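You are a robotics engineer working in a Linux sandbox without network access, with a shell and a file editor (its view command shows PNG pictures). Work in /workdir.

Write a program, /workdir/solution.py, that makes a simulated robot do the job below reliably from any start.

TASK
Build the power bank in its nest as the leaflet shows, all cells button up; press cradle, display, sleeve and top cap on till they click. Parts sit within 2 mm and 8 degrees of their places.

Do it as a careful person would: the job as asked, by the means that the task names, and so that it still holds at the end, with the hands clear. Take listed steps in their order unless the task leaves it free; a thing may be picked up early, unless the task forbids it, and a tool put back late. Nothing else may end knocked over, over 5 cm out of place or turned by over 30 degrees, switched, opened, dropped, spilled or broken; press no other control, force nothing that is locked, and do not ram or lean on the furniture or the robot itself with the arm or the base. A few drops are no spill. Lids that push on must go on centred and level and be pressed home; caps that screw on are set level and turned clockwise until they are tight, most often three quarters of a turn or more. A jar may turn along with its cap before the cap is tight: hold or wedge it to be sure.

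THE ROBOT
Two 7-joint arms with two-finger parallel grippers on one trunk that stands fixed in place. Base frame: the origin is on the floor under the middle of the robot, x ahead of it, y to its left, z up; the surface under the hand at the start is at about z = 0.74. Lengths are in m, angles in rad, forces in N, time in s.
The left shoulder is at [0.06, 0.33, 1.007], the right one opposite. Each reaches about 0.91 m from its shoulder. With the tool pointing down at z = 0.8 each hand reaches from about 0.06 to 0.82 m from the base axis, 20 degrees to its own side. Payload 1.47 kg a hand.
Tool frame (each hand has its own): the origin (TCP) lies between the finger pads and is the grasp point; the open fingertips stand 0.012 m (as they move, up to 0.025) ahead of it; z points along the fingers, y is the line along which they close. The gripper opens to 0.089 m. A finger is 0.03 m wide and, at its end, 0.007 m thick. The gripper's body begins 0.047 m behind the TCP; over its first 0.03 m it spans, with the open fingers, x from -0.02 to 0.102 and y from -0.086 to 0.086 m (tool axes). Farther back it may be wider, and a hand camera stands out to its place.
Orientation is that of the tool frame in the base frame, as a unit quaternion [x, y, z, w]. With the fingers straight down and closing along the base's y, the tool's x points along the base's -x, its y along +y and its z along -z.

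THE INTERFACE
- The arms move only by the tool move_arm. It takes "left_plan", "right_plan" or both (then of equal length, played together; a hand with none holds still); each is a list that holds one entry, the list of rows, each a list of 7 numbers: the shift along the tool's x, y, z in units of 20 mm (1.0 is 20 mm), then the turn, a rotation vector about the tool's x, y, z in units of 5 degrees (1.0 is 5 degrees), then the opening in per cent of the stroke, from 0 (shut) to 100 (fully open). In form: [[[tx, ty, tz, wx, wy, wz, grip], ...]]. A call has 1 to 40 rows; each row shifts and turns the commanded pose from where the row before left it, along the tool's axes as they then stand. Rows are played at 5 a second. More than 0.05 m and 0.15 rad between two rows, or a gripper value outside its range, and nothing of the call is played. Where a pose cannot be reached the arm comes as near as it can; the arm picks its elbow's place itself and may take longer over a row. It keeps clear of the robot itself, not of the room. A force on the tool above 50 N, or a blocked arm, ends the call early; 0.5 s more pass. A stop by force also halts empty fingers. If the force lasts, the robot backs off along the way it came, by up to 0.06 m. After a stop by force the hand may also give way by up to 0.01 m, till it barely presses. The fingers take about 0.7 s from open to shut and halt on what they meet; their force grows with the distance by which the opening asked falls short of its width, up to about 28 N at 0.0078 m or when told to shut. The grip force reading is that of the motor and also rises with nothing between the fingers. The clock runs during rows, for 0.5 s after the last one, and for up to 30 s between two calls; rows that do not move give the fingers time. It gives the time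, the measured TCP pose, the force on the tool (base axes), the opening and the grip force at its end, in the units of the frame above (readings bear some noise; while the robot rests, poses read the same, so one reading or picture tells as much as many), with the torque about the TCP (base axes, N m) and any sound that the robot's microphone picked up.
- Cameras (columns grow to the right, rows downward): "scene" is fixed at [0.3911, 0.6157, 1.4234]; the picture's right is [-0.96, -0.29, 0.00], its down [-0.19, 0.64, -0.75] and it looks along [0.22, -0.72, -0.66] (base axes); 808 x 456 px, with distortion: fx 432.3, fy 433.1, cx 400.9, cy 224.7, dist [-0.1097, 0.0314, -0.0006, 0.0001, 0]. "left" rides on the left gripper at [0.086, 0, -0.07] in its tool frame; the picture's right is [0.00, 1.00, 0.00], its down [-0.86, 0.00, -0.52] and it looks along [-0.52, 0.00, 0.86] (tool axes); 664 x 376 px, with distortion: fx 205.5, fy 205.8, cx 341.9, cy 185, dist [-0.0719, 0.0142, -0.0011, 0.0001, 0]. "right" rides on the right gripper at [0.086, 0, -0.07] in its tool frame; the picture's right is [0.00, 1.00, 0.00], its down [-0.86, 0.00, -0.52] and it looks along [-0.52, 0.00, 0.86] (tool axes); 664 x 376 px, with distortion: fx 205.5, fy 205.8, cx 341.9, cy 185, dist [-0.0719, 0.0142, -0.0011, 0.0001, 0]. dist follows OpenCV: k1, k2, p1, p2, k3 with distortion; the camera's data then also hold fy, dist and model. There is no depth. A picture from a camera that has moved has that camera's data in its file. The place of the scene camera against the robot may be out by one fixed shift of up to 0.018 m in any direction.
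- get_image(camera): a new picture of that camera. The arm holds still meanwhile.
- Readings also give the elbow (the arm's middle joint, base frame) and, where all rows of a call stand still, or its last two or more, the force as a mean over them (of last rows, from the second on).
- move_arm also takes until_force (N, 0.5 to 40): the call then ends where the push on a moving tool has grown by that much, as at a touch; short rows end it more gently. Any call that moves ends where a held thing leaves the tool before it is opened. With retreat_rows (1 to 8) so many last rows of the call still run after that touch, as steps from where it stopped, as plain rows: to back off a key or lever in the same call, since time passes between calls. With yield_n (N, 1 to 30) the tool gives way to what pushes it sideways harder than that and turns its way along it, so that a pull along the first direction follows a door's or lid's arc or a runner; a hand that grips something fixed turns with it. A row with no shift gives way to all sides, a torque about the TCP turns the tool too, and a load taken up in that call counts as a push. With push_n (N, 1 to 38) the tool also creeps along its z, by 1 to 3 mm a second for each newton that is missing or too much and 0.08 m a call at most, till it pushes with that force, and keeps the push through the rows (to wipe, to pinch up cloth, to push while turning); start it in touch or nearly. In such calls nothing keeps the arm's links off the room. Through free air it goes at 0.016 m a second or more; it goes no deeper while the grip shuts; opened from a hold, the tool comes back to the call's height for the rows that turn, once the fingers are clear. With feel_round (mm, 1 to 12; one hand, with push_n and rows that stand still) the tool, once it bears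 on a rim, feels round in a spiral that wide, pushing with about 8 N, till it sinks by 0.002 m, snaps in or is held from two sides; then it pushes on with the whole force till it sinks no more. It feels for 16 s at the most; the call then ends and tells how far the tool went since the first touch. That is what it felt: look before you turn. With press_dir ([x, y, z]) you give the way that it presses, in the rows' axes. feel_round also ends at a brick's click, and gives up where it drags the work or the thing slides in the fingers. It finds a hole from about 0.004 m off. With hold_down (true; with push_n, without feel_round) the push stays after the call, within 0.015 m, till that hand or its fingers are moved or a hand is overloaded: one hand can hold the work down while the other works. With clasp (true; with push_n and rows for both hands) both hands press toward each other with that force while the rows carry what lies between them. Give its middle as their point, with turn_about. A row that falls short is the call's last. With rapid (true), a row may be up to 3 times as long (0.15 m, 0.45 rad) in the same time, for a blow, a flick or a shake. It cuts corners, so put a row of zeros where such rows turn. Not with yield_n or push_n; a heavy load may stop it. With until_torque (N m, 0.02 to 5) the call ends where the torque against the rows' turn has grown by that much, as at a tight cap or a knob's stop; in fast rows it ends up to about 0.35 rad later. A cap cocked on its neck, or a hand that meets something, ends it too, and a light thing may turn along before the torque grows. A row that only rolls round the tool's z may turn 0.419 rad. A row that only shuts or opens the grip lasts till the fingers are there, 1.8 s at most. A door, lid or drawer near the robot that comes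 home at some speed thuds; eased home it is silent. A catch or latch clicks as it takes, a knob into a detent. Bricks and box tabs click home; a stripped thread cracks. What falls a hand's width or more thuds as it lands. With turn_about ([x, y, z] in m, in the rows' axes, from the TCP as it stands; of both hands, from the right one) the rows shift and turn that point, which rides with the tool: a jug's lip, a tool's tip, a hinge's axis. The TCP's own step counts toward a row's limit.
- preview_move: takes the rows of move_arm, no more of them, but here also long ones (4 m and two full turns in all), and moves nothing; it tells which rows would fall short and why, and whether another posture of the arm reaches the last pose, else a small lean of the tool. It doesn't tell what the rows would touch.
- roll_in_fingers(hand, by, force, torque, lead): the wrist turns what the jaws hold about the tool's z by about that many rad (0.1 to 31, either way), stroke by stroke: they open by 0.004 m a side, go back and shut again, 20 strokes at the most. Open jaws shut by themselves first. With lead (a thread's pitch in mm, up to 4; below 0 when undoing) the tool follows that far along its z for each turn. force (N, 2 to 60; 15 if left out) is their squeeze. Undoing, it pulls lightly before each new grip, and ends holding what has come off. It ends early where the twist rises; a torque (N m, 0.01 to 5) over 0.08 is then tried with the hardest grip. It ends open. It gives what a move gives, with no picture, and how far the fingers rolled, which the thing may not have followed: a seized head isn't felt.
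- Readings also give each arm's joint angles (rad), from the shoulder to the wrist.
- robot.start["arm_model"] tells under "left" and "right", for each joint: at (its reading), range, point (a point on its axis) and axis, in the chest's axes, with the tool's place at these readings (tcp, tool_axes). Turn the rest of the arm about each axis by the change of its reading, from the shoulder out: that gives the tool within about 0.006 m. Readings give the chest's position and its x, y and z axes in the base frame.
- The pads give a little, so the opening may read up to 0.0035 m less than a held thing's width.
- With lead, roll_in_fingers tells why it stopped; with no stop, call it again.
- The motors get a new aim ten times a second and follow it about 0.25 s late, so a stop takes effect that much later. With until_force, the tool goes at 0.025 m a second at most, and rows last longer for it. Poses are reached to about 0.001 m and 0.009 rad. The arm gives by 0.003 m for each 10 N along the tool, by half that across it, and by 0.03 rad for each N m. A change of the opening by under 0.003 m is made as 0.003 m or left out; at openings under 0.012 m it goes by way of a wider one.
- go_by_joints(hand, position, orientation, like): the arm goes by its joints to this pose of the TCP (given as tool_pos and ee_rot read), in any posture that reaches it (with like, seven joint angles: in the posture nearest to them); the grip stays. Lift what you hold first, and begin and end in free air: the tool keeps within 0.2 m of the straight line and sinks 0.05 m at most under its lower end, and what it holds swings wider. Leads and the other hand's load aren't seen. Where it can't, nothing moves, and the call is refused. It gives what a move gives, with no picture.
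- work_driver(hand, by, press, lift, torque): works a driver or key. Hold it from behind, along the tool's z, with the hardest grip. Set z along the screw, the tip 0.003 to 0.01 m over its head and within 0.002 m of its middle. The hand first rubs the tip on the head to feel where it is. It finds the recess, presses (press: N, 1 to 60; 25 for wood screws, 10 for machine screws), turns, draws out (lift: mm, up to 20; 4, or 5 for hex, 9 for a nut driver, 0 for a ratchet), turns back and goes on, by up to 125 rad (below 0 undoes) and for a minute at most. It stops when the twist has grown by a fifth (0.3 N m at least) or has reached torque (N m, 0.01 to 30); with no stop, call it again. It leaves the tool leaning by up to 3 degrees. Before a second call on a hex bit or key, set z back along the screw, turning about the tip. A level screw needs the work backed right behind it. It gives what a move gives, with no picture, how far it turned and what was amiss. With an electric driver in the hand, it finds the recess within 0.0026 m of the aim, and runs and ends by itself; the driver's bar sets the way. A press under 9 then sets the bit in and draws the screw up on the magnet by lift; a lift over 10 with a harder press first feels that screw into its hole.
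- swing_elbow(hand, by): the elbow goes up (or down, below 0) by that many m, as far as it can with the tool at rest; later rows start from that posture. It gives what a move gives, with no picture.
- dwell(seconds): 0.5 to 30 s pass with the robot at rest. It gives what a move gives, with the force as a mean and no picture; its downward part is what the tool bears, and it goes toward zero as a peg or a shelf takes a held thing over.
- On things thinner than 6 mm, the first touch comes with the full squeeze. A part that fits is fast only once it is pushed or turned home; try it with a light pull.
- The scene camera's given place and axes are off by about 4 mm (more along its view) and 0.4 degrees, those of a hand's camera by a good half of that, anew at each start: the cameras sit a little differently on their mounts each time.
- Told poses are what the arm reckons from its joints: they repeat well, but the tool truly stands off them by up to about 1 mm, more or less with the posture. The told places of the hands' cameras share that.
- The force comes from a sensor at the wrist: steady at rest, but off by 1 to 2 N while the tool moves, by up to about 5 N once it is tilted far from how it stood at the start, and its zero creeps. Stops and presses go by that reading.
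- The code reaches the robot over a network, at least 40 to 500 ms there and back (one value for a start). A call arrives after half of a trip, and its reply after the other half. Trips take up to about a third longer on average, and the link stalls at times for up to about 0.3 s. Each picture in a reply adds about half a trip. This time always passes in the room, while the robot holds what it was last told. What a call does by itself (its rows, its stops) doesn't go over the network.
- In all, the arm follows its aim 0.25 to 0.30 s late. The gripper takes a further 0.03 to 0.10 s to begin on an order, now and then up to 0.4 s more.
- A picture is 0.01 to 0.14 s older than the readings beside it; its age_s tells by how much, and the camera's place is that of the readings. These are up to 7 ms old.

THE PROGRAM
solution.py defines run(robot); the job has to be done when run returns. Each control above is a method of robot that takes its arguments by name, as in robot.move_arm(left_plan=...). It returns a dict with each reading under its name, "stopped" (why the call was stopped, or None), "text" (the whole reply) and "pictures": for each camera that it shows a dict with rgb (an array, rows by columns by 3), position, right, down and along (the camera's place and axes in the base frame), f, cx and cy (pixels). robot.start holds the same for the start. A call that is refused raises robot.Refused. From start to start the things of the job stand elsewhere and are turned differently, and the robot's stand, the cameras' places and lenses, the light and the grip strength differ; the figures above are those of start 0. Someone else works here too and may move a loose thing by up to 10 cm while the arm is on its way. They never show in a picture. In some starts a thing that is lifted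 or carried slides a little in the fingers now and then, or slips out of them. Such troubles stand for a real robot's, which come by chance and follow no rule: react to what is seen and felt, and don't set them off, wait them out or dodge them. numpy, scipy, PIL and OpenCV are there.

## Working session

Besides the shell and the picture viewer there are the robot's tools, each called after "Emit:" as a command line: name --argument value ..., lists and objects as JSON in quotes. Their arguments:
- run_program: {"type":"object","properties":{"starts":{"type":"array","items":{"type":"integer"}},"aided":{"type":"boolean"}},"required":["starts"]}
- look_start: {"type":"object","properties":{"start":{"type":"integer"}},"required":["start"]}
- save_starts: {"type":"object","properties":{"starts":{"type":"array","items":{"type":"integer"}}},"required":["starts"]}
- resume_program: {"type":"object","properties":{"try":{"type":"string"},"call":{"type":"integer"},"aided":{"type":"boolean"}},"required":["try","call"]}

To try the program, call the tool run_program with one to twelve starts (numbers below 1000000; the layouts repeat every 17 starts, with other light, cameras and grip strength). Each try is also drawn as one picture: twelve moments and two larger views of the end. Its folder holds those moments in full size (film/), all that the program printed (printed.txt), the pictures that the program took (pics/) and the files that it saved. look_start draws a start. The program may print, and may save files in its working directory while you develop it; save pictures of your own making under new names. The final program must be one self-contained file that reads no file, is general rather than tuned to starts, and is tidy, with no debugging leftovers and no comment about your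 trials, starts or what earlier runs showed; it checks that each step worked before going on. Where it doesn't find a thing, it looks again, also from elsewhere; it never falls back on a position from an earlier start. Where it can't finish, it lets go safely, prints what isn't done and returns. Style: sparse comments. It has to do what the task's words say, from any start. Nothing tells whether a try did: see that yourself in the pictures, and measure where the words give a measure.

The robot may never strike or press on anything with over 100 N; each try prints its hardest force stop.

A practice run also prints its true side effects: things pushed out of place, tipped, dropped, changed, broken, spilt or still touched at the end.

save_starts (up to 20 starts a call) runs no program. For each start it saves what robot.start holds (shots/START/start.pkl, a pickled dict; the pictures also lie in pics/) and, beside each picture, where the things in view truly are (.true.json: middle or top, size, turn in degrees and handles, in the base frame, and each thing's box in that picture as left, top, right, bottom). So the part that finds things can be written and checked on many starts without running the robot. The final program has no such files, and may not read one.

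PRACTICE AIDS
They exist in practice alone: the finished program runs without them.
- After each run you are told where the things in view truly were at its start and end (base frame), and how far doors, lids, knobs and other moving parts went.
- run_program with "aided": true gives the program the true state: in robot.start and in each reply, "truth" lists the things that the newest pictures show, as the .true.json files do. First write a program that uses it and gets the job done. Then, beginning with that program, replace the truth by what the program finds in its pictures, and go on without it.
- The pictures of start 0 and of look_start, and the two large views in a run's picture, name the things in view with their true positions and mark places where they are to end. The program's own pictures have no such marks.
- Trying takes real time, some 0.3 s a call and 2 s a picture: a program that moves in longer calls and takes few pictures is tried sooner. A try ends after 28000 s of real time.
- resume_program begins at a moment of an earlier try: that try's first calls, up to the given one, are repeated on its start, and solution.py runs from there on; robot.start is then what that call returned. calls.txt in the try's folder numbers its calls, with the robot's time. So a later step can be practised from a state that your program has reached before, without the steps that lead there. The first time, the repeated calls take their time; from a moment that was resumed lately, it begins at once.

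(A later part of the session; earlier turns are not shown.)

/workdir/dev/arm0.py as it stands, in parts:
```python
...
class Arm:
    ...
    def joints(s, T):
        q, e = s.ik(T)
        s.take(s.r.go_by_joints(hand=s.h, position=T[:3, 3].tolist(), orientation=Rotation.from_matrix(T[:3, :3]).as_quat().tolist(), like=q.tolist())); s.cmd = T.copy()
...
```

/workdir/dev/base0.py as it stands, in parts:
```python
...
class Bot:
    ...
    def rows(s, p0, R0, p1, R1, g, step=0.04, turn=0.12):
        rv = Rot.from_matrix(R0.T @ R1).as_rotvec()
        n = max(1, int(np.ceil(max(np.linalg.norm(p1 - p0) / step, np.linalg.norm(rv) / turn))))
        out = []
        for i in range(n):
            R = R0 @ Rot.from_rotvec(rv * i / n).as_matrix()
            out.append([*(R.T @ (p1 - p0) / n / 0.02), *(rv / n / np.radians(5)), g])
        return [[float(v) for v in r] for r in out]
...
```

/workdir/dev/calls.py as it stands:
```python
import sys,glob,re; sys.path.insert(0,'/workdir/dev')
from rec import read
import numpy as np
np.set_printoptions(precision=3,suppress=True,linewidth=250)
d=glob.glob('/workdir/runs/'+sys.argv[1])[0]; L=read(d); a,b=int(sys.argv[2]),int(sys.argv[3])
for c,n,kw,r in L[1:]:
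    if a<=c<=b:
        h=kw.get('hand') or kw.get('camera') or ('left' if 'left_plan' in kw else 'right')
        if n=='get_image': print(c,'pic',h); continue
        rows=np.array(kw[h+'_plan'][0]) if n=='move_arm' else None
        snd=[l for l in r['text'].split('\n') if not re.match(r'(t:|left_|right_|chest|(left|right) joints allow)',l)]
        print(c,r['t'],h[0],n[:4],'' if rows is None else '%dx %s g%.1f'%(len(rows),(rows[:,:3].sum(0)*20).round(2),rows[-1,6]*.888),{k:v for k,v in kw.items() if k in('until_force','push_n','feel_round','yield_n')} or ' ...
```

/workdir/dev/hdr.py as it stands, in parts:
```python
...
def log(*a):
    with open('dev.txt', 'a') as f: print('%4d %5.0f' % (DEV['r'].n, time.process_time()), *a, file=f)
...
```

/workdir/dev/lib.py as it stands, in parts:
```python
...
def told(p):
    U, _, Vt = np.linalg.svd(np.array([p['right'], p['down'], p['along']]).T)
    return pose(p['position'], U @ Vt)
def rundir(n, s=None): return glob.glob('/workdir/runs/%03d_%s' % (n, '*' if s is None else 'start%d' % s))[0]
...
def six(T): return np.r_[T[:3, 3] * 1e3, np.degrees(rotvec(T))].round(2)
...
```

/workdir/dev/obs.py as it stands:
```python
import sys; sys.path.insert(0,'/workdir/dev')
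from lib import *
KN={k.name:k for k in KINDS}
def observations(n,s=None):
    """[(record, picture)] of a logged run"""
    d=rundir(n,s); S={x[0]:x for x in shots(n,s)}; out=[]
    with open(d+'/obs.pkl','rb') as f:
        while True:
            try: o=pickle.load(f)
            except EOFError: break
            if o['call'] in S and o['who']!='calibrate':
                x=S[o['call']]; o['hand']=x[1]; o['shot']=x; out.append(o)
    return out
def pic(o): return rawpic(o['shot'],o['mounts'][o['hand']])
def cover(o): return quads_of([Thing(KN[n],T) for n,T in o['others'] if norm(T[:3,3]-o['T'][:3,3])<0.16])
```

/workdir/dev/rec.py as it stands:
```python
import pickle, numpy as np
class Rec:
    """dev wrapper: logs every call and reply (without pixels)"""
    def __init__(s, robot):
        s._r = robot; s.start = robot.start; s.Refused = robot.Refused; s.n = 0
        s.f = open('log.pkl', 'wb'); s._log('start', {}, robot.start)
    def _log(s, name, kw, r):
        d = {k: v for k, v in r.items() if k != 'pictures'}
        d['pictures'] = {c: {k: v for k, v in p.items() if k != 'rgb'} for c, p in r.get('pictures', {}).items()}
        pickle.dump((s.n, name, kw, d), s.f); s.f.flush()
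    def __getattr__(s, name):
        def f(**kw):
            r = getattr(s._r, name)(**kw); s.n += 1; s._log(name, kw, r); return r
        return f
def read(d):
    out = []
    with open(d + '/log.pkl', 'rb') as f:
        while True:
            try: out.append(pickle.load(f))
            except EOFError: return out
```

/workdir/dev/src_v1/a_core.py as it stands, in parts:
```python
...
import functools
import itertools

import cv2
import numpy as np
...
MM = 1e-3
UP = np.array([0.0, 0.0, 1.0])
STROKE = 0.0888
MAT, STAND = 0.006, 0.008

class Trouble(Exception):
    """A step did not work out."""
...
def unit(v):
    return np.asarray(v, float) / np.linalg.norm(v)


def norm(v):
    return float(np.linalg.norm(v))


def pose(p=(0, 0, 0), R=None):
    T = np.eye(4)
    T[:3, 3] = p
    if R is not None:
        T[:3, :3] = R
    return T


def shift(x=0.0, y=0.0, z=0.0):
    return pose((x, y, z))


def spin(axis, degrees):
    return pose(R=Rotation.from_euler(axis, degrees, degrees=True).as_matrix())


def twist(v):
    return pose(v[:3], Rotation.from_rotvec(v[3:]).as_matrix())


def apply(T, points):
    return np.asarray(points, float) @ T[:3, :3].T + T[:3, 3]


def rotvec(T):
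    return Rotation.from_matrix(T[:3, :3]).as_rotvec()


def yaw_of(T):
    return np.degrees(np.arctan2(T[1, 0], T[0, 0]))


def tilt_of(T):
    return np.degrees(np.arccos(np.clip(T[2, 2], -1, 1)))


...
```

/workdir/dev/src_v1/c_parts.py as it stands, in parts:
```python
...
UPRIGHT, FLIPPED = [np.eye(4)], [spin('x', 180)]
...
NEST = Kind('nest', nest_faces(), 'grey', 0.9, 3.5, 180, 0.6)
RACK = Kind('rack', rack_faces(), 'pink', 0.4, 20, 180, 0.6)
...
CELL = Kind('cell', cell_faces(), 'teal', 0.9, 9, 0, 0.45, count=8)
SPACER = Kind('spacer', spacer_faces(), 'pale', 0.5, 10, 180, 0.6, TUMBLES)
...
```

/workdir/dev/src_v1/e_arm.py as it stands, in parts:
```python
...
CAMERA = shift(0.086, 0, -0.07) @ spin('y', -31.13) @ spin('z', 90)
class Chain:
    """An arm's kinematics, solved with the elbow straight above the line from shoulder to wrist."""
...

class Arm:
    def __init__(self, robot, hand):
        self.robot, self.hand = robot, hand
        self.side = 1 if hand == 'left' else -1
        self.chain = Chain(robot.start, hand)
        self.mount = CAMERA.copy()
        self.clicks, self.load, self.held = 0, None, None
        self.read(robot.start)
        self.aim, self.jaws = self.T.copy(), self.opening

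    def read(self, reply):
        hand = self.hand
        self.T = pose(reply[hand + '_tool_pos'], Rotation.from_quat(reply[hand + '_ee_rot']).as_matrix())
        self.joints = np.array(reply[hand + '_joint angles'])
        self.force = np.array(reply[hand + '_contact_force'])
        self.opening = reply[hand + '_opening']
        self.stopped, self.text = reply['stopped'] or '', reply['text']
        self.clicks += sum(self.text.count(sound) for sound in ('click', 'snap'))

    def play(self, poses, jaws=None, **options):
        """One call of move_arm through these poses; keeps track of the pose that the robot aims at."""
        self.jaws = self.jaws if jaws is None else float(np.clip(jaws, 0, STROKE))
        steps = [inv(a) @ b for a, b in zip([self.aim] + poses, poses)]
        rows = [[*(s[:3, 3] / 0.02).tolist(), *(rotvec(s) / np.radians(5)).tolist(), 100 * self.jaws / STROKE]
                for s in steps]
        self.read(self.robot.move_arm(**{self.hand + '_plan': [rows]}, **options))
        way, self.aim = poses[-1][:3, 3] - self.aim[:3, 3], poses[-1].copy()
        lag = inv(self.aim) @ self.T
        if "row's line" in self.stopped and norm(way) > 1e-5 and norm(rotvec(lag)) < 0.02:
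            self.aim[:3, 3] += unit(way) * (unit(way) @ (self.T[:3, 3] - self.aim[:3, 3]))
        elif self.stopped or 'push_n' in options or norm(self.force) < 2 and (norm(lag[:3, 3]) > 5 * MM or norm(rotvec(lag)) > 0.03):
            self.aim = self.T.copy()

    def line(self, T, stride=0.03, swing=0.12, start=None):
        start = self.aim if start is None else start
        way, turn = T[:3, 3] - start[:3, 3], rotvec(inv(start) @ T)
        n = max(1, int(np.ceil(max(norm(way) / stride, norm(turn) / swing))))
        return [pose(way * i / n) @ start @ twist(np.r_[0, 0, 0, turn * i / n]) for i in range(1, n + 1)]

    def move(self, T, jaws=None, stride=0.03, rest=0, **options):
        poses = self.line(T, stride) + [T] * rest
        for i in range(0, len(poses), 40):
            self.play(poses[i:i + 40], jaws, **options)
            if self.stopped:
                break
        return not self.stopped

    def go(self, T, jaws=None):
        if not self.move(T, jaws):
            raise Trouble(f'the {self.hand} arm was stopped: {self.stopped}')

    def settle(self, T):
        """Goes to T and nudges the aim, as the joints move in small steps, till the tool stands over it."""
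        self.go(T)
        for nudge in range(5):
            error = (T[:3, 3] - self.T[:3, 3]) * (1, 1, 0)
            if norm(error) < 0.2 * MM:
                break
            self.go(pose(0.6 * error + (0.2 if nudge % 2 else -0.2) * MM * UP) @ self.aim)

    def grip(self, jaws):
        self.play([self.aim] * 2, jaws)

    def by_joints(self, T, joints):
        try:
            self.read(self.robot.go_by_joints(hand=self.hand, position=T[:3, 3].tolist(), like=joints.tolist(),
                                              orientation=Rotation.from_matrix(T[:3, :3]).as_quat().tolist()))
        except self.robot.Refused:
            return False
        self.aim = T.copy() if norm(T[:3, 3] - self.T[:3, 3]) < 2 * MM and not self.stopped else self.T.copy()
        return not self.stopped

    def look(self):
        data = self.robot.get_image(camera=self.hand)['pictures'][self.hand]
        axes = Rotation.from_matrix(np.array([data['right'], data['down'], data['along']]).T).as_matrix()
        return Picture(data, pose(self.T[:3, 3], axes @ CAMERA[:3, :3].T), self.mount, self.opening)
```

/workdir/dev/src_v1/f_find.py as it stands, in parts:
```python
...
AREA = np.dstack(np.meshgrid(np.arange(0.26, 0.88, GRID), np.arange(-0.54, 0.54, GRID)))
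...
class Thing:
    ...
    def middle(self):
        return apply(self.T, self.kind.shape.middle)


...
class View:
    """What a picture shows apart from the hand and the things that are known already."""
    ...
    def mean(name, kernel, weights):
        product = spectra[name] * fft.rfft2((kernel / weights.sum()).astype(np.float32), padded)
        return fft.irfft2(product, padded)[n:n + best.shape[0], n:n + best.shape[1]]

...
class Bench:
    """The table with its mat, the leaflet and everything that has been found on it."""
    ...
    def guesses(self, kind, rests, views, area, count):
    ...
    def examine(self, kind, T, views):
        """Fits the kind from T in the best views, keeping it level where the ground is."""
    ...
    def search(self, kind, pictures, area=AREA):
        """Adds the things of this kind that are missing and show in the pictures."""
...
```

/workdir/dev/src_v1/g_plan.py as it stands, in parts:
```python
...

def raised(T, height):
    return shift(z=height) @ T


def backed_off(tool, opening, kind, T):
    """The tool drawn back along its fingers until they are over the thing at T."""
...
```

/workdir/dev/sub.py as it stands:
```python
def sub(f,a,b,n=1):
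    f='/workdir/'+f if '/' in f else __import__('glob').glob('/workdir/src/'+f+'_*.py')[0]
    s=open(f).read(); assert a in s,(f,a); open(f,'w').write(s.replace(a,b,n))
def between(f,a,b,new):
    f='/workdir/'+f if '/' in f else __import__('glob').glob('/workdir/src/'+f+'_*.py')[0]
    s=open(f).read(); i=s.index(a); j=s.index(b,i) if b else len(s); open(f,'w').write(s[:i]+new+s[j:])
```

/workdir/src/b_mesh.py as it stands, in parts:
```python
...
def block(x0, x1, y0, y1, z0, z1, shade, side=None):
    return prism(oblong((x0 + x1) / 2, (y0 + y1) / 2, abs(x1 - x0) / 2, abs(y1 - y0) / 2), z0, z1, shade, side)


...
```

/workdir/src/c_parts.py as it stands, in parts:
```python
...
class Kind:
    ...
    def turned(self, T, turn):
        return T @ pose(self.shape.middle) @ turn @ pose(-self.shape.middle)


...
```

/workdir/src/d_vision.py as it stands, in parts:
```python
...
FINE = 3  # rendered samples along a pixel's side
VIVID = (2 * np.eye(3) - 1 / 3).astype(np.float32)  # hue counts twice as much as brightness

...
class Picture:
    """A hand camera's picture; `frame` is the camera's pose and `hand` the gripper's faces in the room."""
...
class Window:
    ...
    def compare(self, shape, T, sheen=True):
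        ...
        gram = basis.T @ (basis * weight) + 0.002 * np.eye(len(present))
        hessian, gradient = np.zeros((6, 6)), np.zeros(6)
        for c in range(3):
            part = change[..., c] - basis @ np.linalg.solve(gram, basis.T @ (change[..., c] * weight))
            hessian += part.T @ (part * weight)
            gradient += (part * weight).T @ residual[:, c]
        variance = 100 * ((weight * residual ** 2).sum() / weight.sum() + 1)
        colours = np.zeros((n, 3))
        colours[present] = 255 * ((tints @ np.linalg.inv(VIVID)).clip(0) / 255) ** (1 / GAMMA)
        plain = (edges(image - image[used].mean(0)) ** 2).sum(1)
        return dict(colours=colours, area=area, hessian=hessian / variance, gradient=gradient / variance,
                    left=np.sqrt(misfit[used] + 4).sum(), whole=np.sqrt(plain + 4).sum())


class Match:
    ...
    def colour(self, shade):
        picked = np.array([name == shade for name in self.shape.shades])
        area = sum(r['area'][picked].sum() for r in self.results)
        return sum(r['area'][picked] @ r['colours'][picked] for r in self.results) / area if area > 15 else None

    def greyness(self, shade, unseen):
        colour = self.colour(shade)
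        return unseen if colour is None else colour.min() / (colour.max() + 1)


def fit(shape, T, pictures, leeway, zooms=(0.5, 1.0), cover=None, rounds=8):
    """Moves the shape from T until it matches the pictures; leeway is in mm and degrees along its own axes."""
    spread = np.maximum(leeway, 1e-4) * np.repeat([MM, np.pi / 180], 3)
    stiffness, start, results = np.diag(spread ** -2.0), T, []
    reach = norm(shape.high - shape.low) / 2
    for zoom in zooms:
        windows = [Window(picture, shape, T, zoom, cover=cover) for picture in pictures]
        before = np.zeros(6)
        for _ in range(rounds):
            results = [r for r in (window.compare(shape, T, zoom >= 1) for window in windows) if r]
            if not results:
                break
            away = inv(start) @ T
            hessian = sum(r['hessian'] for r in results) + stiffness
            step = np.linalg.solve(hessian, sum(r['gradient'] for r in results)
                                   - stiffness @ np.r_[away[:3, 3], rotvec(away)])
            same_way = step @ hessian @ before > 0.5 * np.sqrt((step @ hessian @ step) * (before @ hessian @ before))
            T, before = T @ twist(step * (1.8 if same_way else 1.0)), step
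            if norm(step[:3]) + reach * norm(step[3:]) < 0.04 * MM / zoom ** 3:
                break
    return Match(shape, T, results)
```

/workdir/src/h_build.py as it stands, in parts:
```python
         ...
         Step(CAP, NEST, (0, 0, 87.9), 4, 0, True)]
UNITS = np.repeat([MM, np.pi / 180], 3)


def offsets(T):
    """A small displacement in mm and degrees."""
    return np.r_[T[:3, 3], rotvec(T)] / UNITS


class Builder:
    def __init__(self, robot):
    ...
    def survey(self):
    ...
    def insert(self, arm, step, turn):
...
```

View /tmp/a.png

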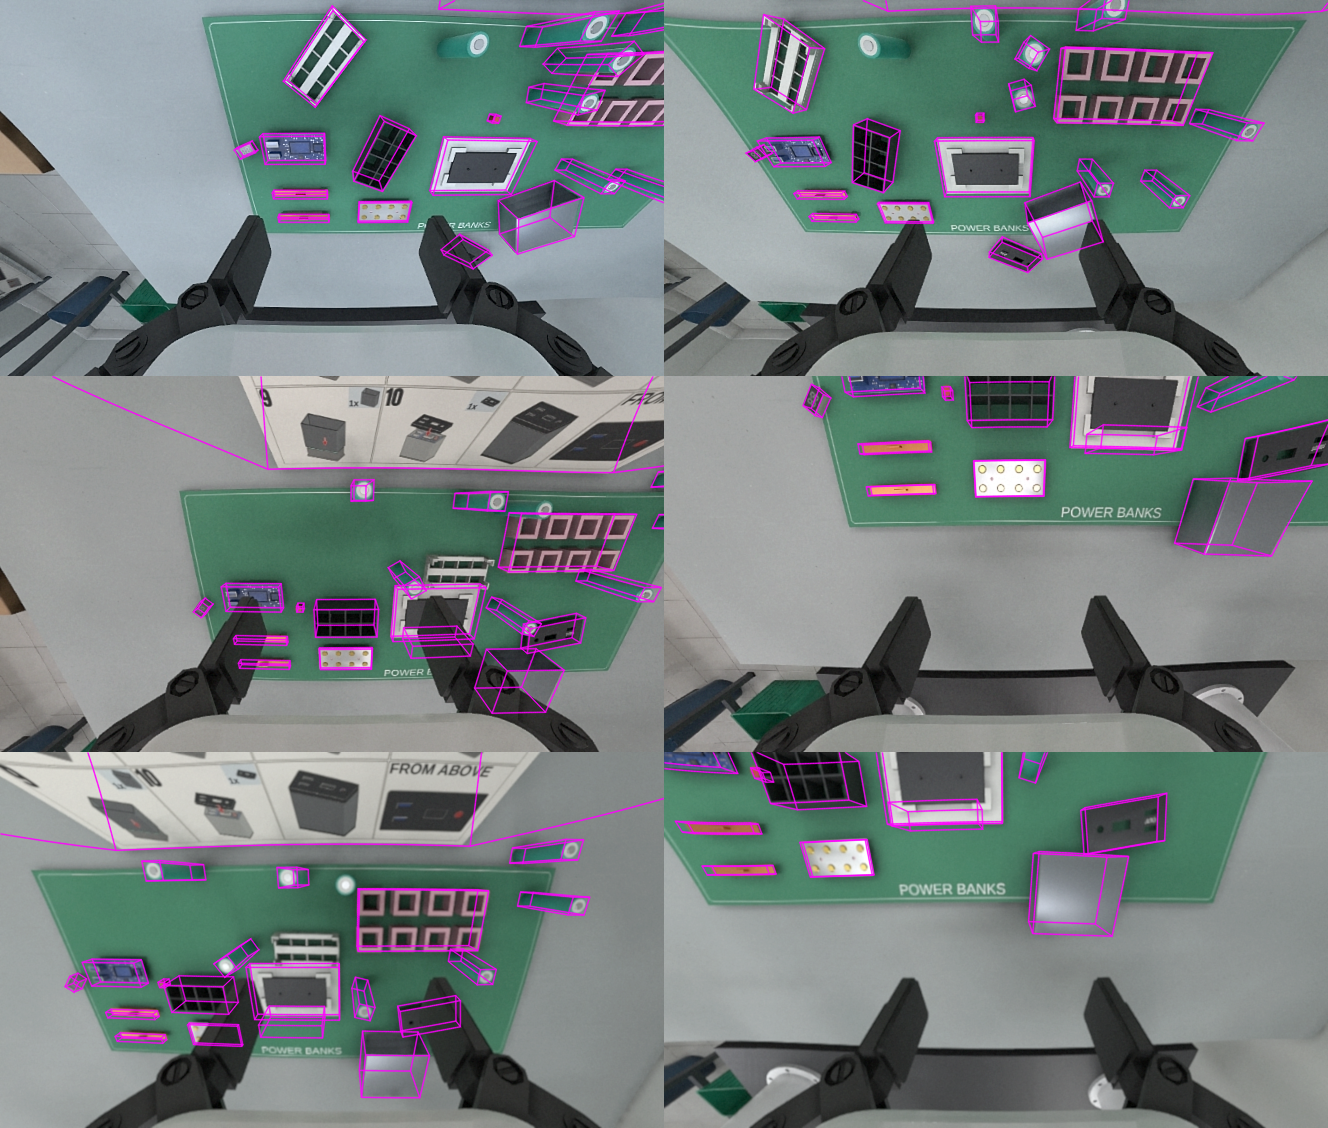

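```bash
cd /workdir/dev; cat > /tmp/t.py <<'E'
import sys; sys.path.insert(0,'/workdir/dev')
from obs import *
ims=[]
for st in (4,14):
    ps,tr=survey(st); b=Bench(ps); b.search(NEST,ps); b.search(RACK,ps); views=[View(p,b.things+[b.leaflet]) for p in ps]
    for t in tr:
        if t['name']=='lithium cell':
            T=pose(t['centre'])@pose(-CELL.shape.middle); m=b.examine(CELL,T,views); f=b.examine(CELL,CELL.turned(T,FLIPPED[0]),views)
            print(st,t['centre'],'up %.2f ring %.2f'%(m.score,m.greyness('ring',-1)),m.colour('ring').round(),'flip %.2f foot %.2f'%(f.score,f.greyness('foot',-1)),'wrap %.2f'%m.greyness('wrap',-1),'sh %.2f'%m.greyness('shoulder',-1),[round(1-r['left']/r['whole'],2) for r in m.results])
        if t['name']=='cell spacer' and st==14:
            T=pose(t['centre'])@spin('z',t['yaw'])@pose(-SPACER.shape.middle); print(t,b.examine(SPACER,T,views).score)
            for h,P in b.guesses(SPACER,UPRIGHT,views,AREA,10): print(round(float(h),2),P[0][:3,3],yaw_of(P[0]))
E
python3 /tmp/t.py | sed 's/np.float32//g'
```

```text
4 [0.775, -0.095, 0.778] up 0.58 ring 0.91 [187. 206. 206.] flip 0.37 foot 0.77 wrap 0.44 sh 0.27 [(0.72), (0.59), (0.46)]
4 [0.761, -0.001, 0.778] up 0.71 ring 0.89 [191. 212. 214.] flip 0.41 foot 0.72 wrap 0.36 sh 0.26 [(0.72), (0.71)]
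4 [0.786, -0.193, 0.778] up 0.63 ring 0.93 [194. 207. 205.] flip 0.37 foot 0.87 wrap 0.49 sh 0.35 [(0.63), (0.63)]
4 [0.692, -0.359, 0.778] up 0.66 ring 0.91 [146. 159. 153.] flip 0.38 foot 0.81 wrap 0.34 sh 0.00 [(0.66), (0.66)]
4 [0.753, -0.134, 0.778] up 0.63 ring 0.91 [191. 209. 208.] flip 0.43 foot 0.78 wrap 0.37 sh 0.41 [(0.83), (0.58), (0.5)]
4 [0.623, -0.222, 0.778] up 0.68 ring 0.89 [195. 217. 215.] flip 0.48 foot 0.81 wrap 0.31 sh 0.34 [(0.75), (0.63), (0.61)]
4 [0.718, -0.127, 0.778] up 0.66 ring 0.91 [179. 196. 194.] flip 0.49 foot 0.79 wrap 0.32 sh 0.48 [(0.73), (0.79), (0.47)]
4 [0.606, -0.321, 0.778] up 0.67 ring 0.90 [185. 205. 200.] flip 0.43 foot 0.81 wrap 0.28 sh 0.27 [(0.67), (0.66)]
14 [0.734, 0.079, 0.778] up 0.65 ring 0.96 [186. 193. 187.] flip 0.41 foot 0.85 wrap 0.46 sh 0.48 [(0.76), (0.68), (0.51)]
14 [0.725, -0.051, 0.778] up 0.61 ring 0.95 [185. 194. 189.] flip 0.40 foot 0.85 wrap 0.63 sh 0.52 [(0.81), (0.58), (0.49)]
14 [0.58, -0.126, 0.778] up 0.60 ring 0.91 [150. 164. 157.] flip 0.45 foot 0.81 wrap 0.36 sh 0.49 [(0.69), (0.53), (0.56)]
14 [0.7, -0.343, 0.778] up 0.71 ring 0.94 [143. 151. 144.] flip 0.47 foot 0.84 wrap 0.39 sh 0.51 [(0.71), (0.7)]
14 [0.622, -0.258, 0.778] up 0.75 ring 0.93 [171. 183. 177.] flip 0.50 foot 0.84 wrap 0.48 sh 0.54 [(0.82), (0.67)]
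14 [0.718, -0.104, 0.778] up 0.64 ring 0.94 [182. 192. 186.] flip 0.46 foot 0.86 wrap 0.59 sh 0.56 [(0.89), (0.72), (0.39)]
14 [0.636, 0.022, 0.778] up 0.66 ring 0.95 [186. 194. 189.] flip 0.49 foot 0.87 wrap 0.41 sh 0.49 [(0.64), (0.81), (0.56)]
14 [0.754, -0.324, 0.772] up 0.70 ring 0.96 [176. 183. 178.] flip 0.41 foot 0.86 wrap 0.51 sh 0.57 [(0.72), (0.69)]
{'name': 'cell spacer', 'centre': [0.634, -0.055, 0.756], 'size': [0.083, 0.042, 0.02], 'yaw': 89.0, 'tilt': 0, 'foot_top_z': [0.746, 0.766]} 0.7640678
1.35 [0.496 0.096 0.746] 89.99999999999999
0.7 [ 0.62  -0.052  0.746] 85.0
0.63 [ 0.838 -0.19   0.74 ] 89.99999999999999
0.58 [0.494 0.068 0.746] 89.99999999999999
0.57 [0.784 0.054 0.74 ] 89.99999999999999
0.57 [0.494 0.124 0.746] 89.99999999999999
0.55 [0.784 0.02  0.74 ] 89.99999999999999
0.53 [ 0.432 -0.176  0.742] 80.0
0.49 [ 0.784 -0.01   0.74 ] 89.99999999999999
0.47 [0.764 0.226 0.741] 89.99999999999999
```

```bash
cd /workdir/dev; cat > /tmp/t.py <<'E'
import sys; sys.path.insert(0,'/workdir/dev')
from obs import *
for n,s in ((11,0),(11,1),(11,5),(11,6),(14,3)):
    L=read(rundir(n,s)); D={}; TT={}; lastt=0
    for (c0,n0,k0,r0),(c,nm,kw,r) in zip(L,L[1:]):
        if 't' in r: TT.setdefault(nm+('U' if 'until_force' in kw else 'F' if 'feel_round' in kw else ''),[]).append(r['t']-lastt); lastt=r['t']
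        if nm=='get_image' and 'left_tool_pos' in r0:
            h=kw['camera']; C=told(r['pictures'][h]); T=C@inv(CAMERA); D.setdefault(n0,[]).append(norm(T[:3,3]-r0[h+'_tool_pos'])/MM)
    print(n,s,{k:np.percentile(v,[50,90,100]).round(2) for k,v in D.items()},{k:(len(v),round(np.mean(v),1)) for k,v in TT.items()})
print(r.keys(), [x[3].keys() for x in L if x[1]=='get_image'][0], [x[3]['pictures'].keys() for x in L if x[1]=='move_arm'][0])
E
python3 /tmp/t.py | sed 's/np.float64//g'; python3 calls.py '010_start2' 1 400 | grep -B3 -A1 "left the" | cut -c1-200;  python3 calls.py '011_start6' 1 600 | grep -B4 -A1 "left the" | cut -c1-200
```

```text
11 0 {'move_arm': array([1.14, 1.5 , 1.84]), 'go_by_joints': array([1.14, 2.  , 2.23])} {'go_by_joints': (38, (3.8)), 'move_arm': (133, (1.6)), 'move_armU': (23, (2.4)), 'move_armF': (1, (3.9))}
11 1 {'move_arm': array([0.97, 1.31, 1.8 ]), 'go_by_joints': array([1.22, 1.52, 1.67])} {'go_by_joints': (57, (3.3)), 'move_arm': (234, (1.4)), 'move_armU': (45, (2.1)), 'move_armF': (1, (17.5))}
11 5 {'move_arm': array([1.33, 1.9 , 2.42]), 'go_by_joints': array([1.26, 1.83, 2.11])} {'go_by_joints': (51, (3.5)), 'move_arm': (199, (1.3)), 'move_armU': (40, (1.9)), 'move_armF': (1, (17.3))}
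11 6 {'move_arm': array([1.4 , 1.74, 3.35]), 'go_by_joints': array([1.52, 2.17, 2.19])} {'go_by_joints': (48, (3.5)), 'move_arm': (151, (1.5)), 'move_armU': (30, (2.1)), 'move_armF': (1, (7.3))}
14 3 {'go_by_joints': array([1.46, 1.48, 1.49]), 'move_arm': array([1.55, 1.63, 1.65])} {'go_by_joints': (2, (3.7)), 'move_arm': (2, (2.0))}
dict_keys(['stopped', 'text', 'taken', 'truth', 'pictures']) dict_keys(['stopped', 'text', 'taken', 'truth', 'pictures']) dict_keys([])
122 227.1 r move 2x [0. 0. 0.] g0.0  [639.1 -24.7 823. ] [0.1, -0.5, -0.1] w18.4  
123 228.4 r move 2x [0. 0. 0.] g0.0  [639.1 -24.7 823. ] [0.1, -0.4, 0.1] w18.4  
124 230.0 r move 3x [  0.     0.   -85.26] g0.0  [639.3 -24.1 908.6] [0.1, 0.0, -0.7] w18.4  
125 231.5 r move 4x [-94.56 -71.49   0.19] g0.0  [558.4  -7.1 907.6] [-0.1, -0.5, -0.8] w0.0  stopped in row 3 (right hand): the held thing left the tool; the commanded pose is now the measured one
301 450.1 l move 1x [-0.83 -0.59 -0.01] g53.3  [651.7 145.  795.9] [0.4, -0.8, -0.2] w52.8  
302 451.9 l move 5x [ 0.    0.   22.62] g53.3 {'until_force': 5} [651.9 145.5 773. ] [0.3, -0.4, -0.4] w52.8  
303 453.8 l move 2x [0. 0. 0.] g0.0  [651.9 145.5 773.3] [0.1, -0.4, -0.3] w42.4  
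304 455.0 l move 2x [0. 0. 0.] g0.0  [651.9 145.5 773.3] [0.4, -0.4, -0.4] w42.4  
305 456.5 l move 4x [ -0.     0.   -96.52] g0.0  [650.7 145.3 868.5] [-0.2, -0.7, -0.8] w0.0  stopped in row 4 (left hand): the held thing left the tool; the commanded pose is now the measured one
```

```bash
cd /workdir/dev; cat > /tmp/t.py <<'E'
import sys; sys.path.insert(0,'/workdir/dev')
from obs import *
for n,s in ((11,0),(11,5)):
    L=read(rundir(n,s)); D={'left':[],'right':[]}
    for (c0,n0,k0,r0),(c,nm,kw,r) in zip(L,L[1:]):
        if nm=='get_image' and 'left_tool_pos' in r0:
            h=kw['camera']; C=told(r['pictures'][h]); T=pose(r0[h+'_tool_pos'],Rotation.from_quat(r0[h+'_ee_rot']).as_matrix()); D[h].append((n0[:2],c,six(inv(T)@C@inv(CAMERA)),r['pictures'][h]['position']))
    for x in D['left'][:14]: print(*x)
print({k:v for k,v in r['pictures'].items()} if 'taken' in r else [ (x[3]['taken'],x[3]['pictures']) for x in L if x[1]=='get_image'][0])
E
python3 /tmp/t.py | sed 's/np.float64//g' | cut -c1-600
```

```text
mo 4 [ 0.25  0.46  0.39 -0.05  0.03 -0.03] [0.493 0.299 1.004]
mo 7 [ 0.4   0.47  0.56  0.07 -0.01  0.  ] [0.725 0.3   1.01 ]
mo 10 [ 0.26  0.15  0.51 -0.04  0.01  0.01] [0.725 0.1   1.009]
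mo 13 [ 0.19  0.68  0.5   0.02 -0.07 -0.03] [0.492 0.1   1.003]
mo 36 [-0.15 -0.53  0.37 -0.01 -0.04 -0.03] [ 0.62  -0.07   0.916]
mo 39 [-0.61  0.68  0.68 -0.04 -0.01 -0.07] [0.622 0.    0.916]
mo 42 [-0.14 -0.76  0.45 -0.03 -0.03 -0.04] [0.545 0.065 0.912]
mo 44 [-0.06 -0.06  0.72 -0.07  0.11 -0.01] [0.546 0.009 0.856]
mo 51 [-0.53 -0.58  0.56 -0.04 -0.03 -0.02] [ 0.621 -0.066  0.924]
mo 54 [ 0.24 -0.46  0.12 -0.06 -0.05 -0.02] [ 0.621 -0.121  0.854]
mo 56 [ 0.05 -0.74  0.34 -0.05 -0.04 -0.12] [ 0.621 -0.121  0.85 ]
mo 62 [-0.12 -0.94  0.58 -0.11 -0.1  -0.05] [ 0.621 -0.066  0.924]
mo 65 [-0.16 -0.49  0.43 -0.06 -0.05 -0.07] [0.621 0.067 0.923]
mo 67 [-0.44 -0.8   0.35 -0.05 -0.03 -0.06] [0.621 0.01  0.873]
mo 4 [-0.26 -0.91  0.51 -0.07 -0.    0.05] [0.493 0.301 1.003]
mo 7 [-0.24 -1.32  0.56  0.01  0.05 -0.  ] [0.724 0.301 1.01 ]
mo 10 [ 0.02 -1.16  0.52  0.05 -0.12  0.04] [0.725 0.101 1.009]
mo 13 [-0.11 -1.14  0.85  0.03  0.04  0.04] [0.493 0.101 1.003]
mo 37 [-1.32 -0.6   0.46 -0.04 -0.02 -0.06] [ 0.57  -0.02   0.916]
mo 40 [ 0.82  0.48  0.4  -0.    0.01  0.05] [0.571 0.051 0.916]
mo 43 [-1.47 -0.8   0.62  0.04 -0.14  0.07] [0.495 0.117 0.912]
mo 45 [-1.81  0.13  0.76  0.02 -0.01  0.08] [0.494 0.06  0.856]
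mo 52 [-1.89 -0.86  0.4   0.05  0.01 -0.05] [ 0.569 -0.015  0.924]
mo 55 [-1.64 -0.45  0.98 -0.01 -0.03  0.04] [ 0.57  -0.07   0.855]
mo 57 [-1.46 -0.29  0.55 -0.01 -0.05  0.  ] [ 0.57  -0.07   0.849]
mo 63 [-1.41 -0.29  0.31  0.   -0.01 -0.01] [ 0.57  -0.015  0.924]
mo 66 [-1.7  -0.66  0.42  0.02 -0.    0.12] [0.57  0.118 0.924]
mo 68 [-1.42 -0.67  0.69 -0.   -0.02  0.14] [0.57  0.06  0.872]
{'left': {'position': array([ 0.569, -0.012,  0.988]), 'right': array([-1.   ,  0.002, -0.002]), 'down': array([0.001, 0.854, 0.52 ]), 'along': array([ 0.003,  0.52 , -0.854]), 'f': 205.5, 'cx': 341.9, 'cy': 185.0, 'fy': 205.8, 'dist': array([-0.072,  0.014, -0.001,  0.   ,  0.   ]), 'model': 'radial', 'age_s': 0.039}}
```

```bash
cd /workdir/dev; cat > /tmp/t.py <<'E'
import sys; sys.path.insert(0,'/workdir/dev')
from obs import *
D={}
def TT(r,h): return pose(r[h+'_tool_pos'],Rotation.from_quat(r[h+'_ee_rot']).as_matrix())
for n,s in ((11,0),(11,1),(11,5),(11,6)):
    L=[x for x in read(rundir(n,s)) if x[1]!='get_image']
    for (c0,n0,k0,r0),(c,nm,kw,r) in zip(L[1:],L[2:]):
        if nm=='move_arm' and len(kw)==1:
            h='left' if 'left_plan' in kw else 'right'; rows=np.array(kw[h+'_plan'][0])
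            if np.abs(rows[:,:6]).max()<1e-6 and rows[0,6]>1 and 'until_force' not in k0 and 'push_n' not in k0: d=six(inv(TT(r0,h))@TT(r,h)); D.setdefault(n0,[]).append((norm(d[:3]),norm(d[3:])))
for k,v in D.items(): print(k,len(v),np.percentile(v,[50,90,100],axis=0).T.round(2).tolist())
E
python3 /tmp/t.py
```

```text
go_by_joints 97 [[0.46, 1.19, 1.89], [0.11, 0.23, 0.48]]
move_arm 50 [[0.1, 0.14, 0.22], [0.0, 0.02, 0.12]]
```

```bash
cd /workdir; cat > /tmp/e.py <<'E'
import sys; sys.path.insert(0,'/workdir/dev')
from sub import *
sub('a','import itertools\n','import itertools\nimport re\n')
sub('a','STROKE = 0.0888\n','UNITS = np.repeat([MM, np.pi / 180], 3)\nSTROKE = 0.0888\n')
sub('a','def spin(axis','''def raised(T, height):
    return shift(z=height) @ T


def spin(axis''')
sub('a','def yaw_of(T):','''def offsets(T):
    """A small displacement in mm and degrees."""
    return np.r_[T[:3, 3], rotvec(T)] / UNITS


def yaw_of(T):''')
sub('g','''def raised(T, height):
    return shift(z=height) @ T


''','')
between('d','def fit(','    reach =','''def fit(shape, T, pictures, leeway, zooms=(0.5, 1.0), cover=None, rounds=8, pivot=None):
    """Moves the shape from T until it matches the pictures. The leeway is in mm and degrees along the pivot's axes,
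    or else along the room's axes at the shape's middle."""
    M = inv(pose(apply(T, shape.middle)) if pivot is None else pivot) @ T
    lever = np.block([[M[:3, :3], np.cross(M[:3, 3], M[:3, :3].T).T], [np.zeros((3, 3)), M[:3, :3]]])
    lever /= (np.maximum(leeway, 1e-3) * UNITS)[:, None]
    stiffness, start, results = lever.T @ lever, T, []
''')
sub('d','np.linalg.inv(VIVID)','inv(VIVID)')
between('e','class Arm:',None,'''class Arm:
    """`aim` is the pose that the robot was last told, `load` the thing in the hand and `held` its pose there."""

    def __init__(self, robot, hand):
        self.robot, self.hand = robot, hand
        self.side = 1 if hand == 'left' else -1
        self.chain = Chain(robot.start, hand)
        self.mount = CAMERA.copy()
        self.clicks, self.load, self.held, self.width, self.steady = 0, None, None, 0.0, True
        self.read(robot.start)
        self.aim, self.jaws = self.T.copy(), self.opening

    def read(self, reply):
        hand = self.hand
        self.T = pose(reply[hand + '_tool_pos'], Rotation.from_quat(reply[hand + '_ee_rot']).as_matrix())
        self.joints = np.array(reply[hand + '_joint angles'])
        self.force = np.array(reply[hand + '_contact_force'])
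        self.opening = reply[hand + '_opening']
        self.stopped = reply['stopped'] or ''
        self.clicks += len(re.findall('click|snap', reply['text']))

    def check_hold(self):
        if self.load and ('left the tool' in self.stopped or self.opening < 0.4 * self.width):
            thing, self.load = self.load, None
            thing.T, thing.lost = self.T @ self.held, True
            raise Trouble(f'the {thing.kind.name} slipped out of the fingers')

    def play(self, poses, **options):
        """One call of move_arm through these poses."""
        poses = [self.aim] + poses
        steps = [inv(a) @ b for a, b in zip(poses, poses[1:])]
        rows = [[*(s[:3, 3] / 0.02).tolist(), *(rotvec(s) / np.radians(5)).tolist(), 100 * self.jaws / STROKE]
                for s in steps]
        self.read(self.robot.move_arm(**{self.hand + '_plan': [np.round(rows, 6).tolist()]}, **options))
        self.aim, self.steady = poses[-1].copy(), True
        if "row's line" in self.stopped:
            row = int(re.search(r'row (\\d+)', self.stopped)[1])
            self.aim, way = poses[row].copy(), poses[row][:3, 3] - poses[row - 1][:3, 3]
            self.aim[:3, 3] += way * (way @ (self.T[:3, 3] - self.aim[:3, 3])) / (way @ way + 1e-14)
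        lag = offsets(inv(self.aim) @ self.T)
        adrift = norm(self.force) < 2 and (norm(lag[:3]) > 5 or norm(lag[3:]) > 1.7)
        if adrift or 'push_n' in options or self.stopped and "row's line" not in self.stopped:
            self.aim = self.T.copy()
        self.check_hold()

    def move(self, *stations, jaws=None, stride=0.03, **options):
        """Sets the jaws, then goes straight from station to station; tells whether it got there."""
        poses = []
        if jaws is not None:
            self.jaws, poses = float(np.clip(jaws, 0, STROKE)), [self.aim] * 2
        for start, end in zip((self.aim, *stations), stations):
            way, turn = end[:3, 3] - start[:3, 3], rotvec(inv(start) @ end)
            n = max(1, int(np.ceil(max(norm(way) / stride, norm(turn) / 0.12))))
            poses += [pose(way * i / n) @ start @ twist(np.r_[0, 0, 0, turn * i / n]) for i in range(1, n + 1)]
        for i in range(0, len(poses), 40):
            self.play(poses[i:i + 40], **options)
            if self.stopped:
                break
        return not self.stopped

    def go(self, *stations, **options):
        if not self.move(*stations, **options):
            raise Trouble(f'the {self.hand} arm was stopped: {self.stopped}')

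    def by_joints(self, T, joints):
        try:
            self.read(self.robot.go_by_joints(hand=self.hand, position=T[:3, 3].tolist(), like=joints.tolist(),
                                              orientation=Rotation.from_matrix(T[:3, :3]).as_quat().tolist()))
        except self.robot.Refused:
            return self.go(T)
        self.aim = T.copy() if norm(T[:3, 3] - self.T[:3, 3]) < 3 * MM and not self.stopped else self.T.copy()
        self.steady = False
        self.check_hold()
        if self.stopped:
            raise Trouble(f'the {self.hand} arm was stopped: {self.stopped}')

    def feel(self):
        self.play([self.aim] * 2, push_n=4, feel_round=2.5, press_dir=(-self.aim[2, :3]).tolist())

    def push(self, force, floor):
        """Presses down till a click, this force or this height, leaning against the way in which the arm gives."""
        clicks, idle = self.clicks, self.force.clip(-0.5, 0.5)
        out = unit((self.T[:3, 3] - self.chain.shoulder) * (1, 1, 0))
        lean = Rotation.from_rotvec(-0.004 * np.cross(out, UP)).as_matrix()
        for _ in range(12):
            way = -4 * (UP + 0.3 * out) + 0.25 * (self.force - idle) * (1, 1, 0)
            self.move(pose(self.aim[:3, 3] + way * MM, lean @ self.aim[:3, :3]))
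            log('  push', (self.T[:3, 3] - (0, 0, floor)) / MM, round(180 - tilt_of(self.T), 1), self.force, self.clicks - clicks, self.stopped)
            if self.stopped or self.clicks > clicks or self.force[2] > force or self.T[2, 3] < floor:
                break
        self.move(self.T, stride=0.012)

    def look(self):
        if not self.steady:
            self.go(self.aim)
        data = self.robot.get_image(camera=self.hand)['pictures'][self.hand]
        axes = Rotation.from_matrix(np.array([data['right'], data['down'], data['along']]).T).as_matrix()
        return Picture(data, pose(self.T[:3, 3], axes @ CAMERA[:3, :3].T), self.mount, self.opening)
''')
E
python3 /tmp/e.py; grep -ho "stopped in[^']*\|stopped[^']*" runs/0{1,09,08}*/dev.txt | sed -E 's/[0-9]+/N/g' | cut -c1-170 | sed -E 's/ \[.*//' | sort | uniq -c | sort -rn | head; cd dev; python3 - <<'E'
from rec import read
import glob,collections,re
C=collections.Counter()
for d in glob.glob('/workdir/runs/01*')+glob.glob('/workdir/runs/00[89]*'):
    try: L=read(d)
    except: continue
    for c,n,k,r in L:
        if r.get('stopped'): C[re.sub(r'\d+','N',r['stopped'])]+=1
print(*C.items(),sep='\n')
E
```

```text
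      2 stopped: {self.stopped}
      2 stopped in row N (right hand): it sank and bears again, or is held from two sides; the commanded pose is now the measured one
      1 stopped: stopped in row N (right hand): the held thing left the tool; the commanded pose is now the measured one
      1 stopped: stopped in row N (left hand): the held thing left the tool; the commanded pose is now the measured one
      1 stopped in row N (right hand): the force on the tool changed by as much as was asked; the commanded pose now lies on the row
      1 stopped in row N (left hand): the force on the tool changed by as much as was asked; the commanded pose now lies on the row
("stopped in row N (left hand): the force on the tool changed by as much as was asked; the commanded pose now lies on the row's line, as far along as the tool got", 30)
("stopped in row N (right hand): the force on the tool changed by as much as was asked; the commanded pose now lies on the row's line, as far along as the tool got", 16)
('stopped in row N (right hand): it sank and bears again, or is held from two sides; the commanded pose is now the measured one', 2)
('stopped in row N (left hand): the held thing left the tool; the commanded pose is now the measured one', 1)
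('stopped in row N (right hand): the held thing left the tool; the commanded pose is now the measured one', 1)
```

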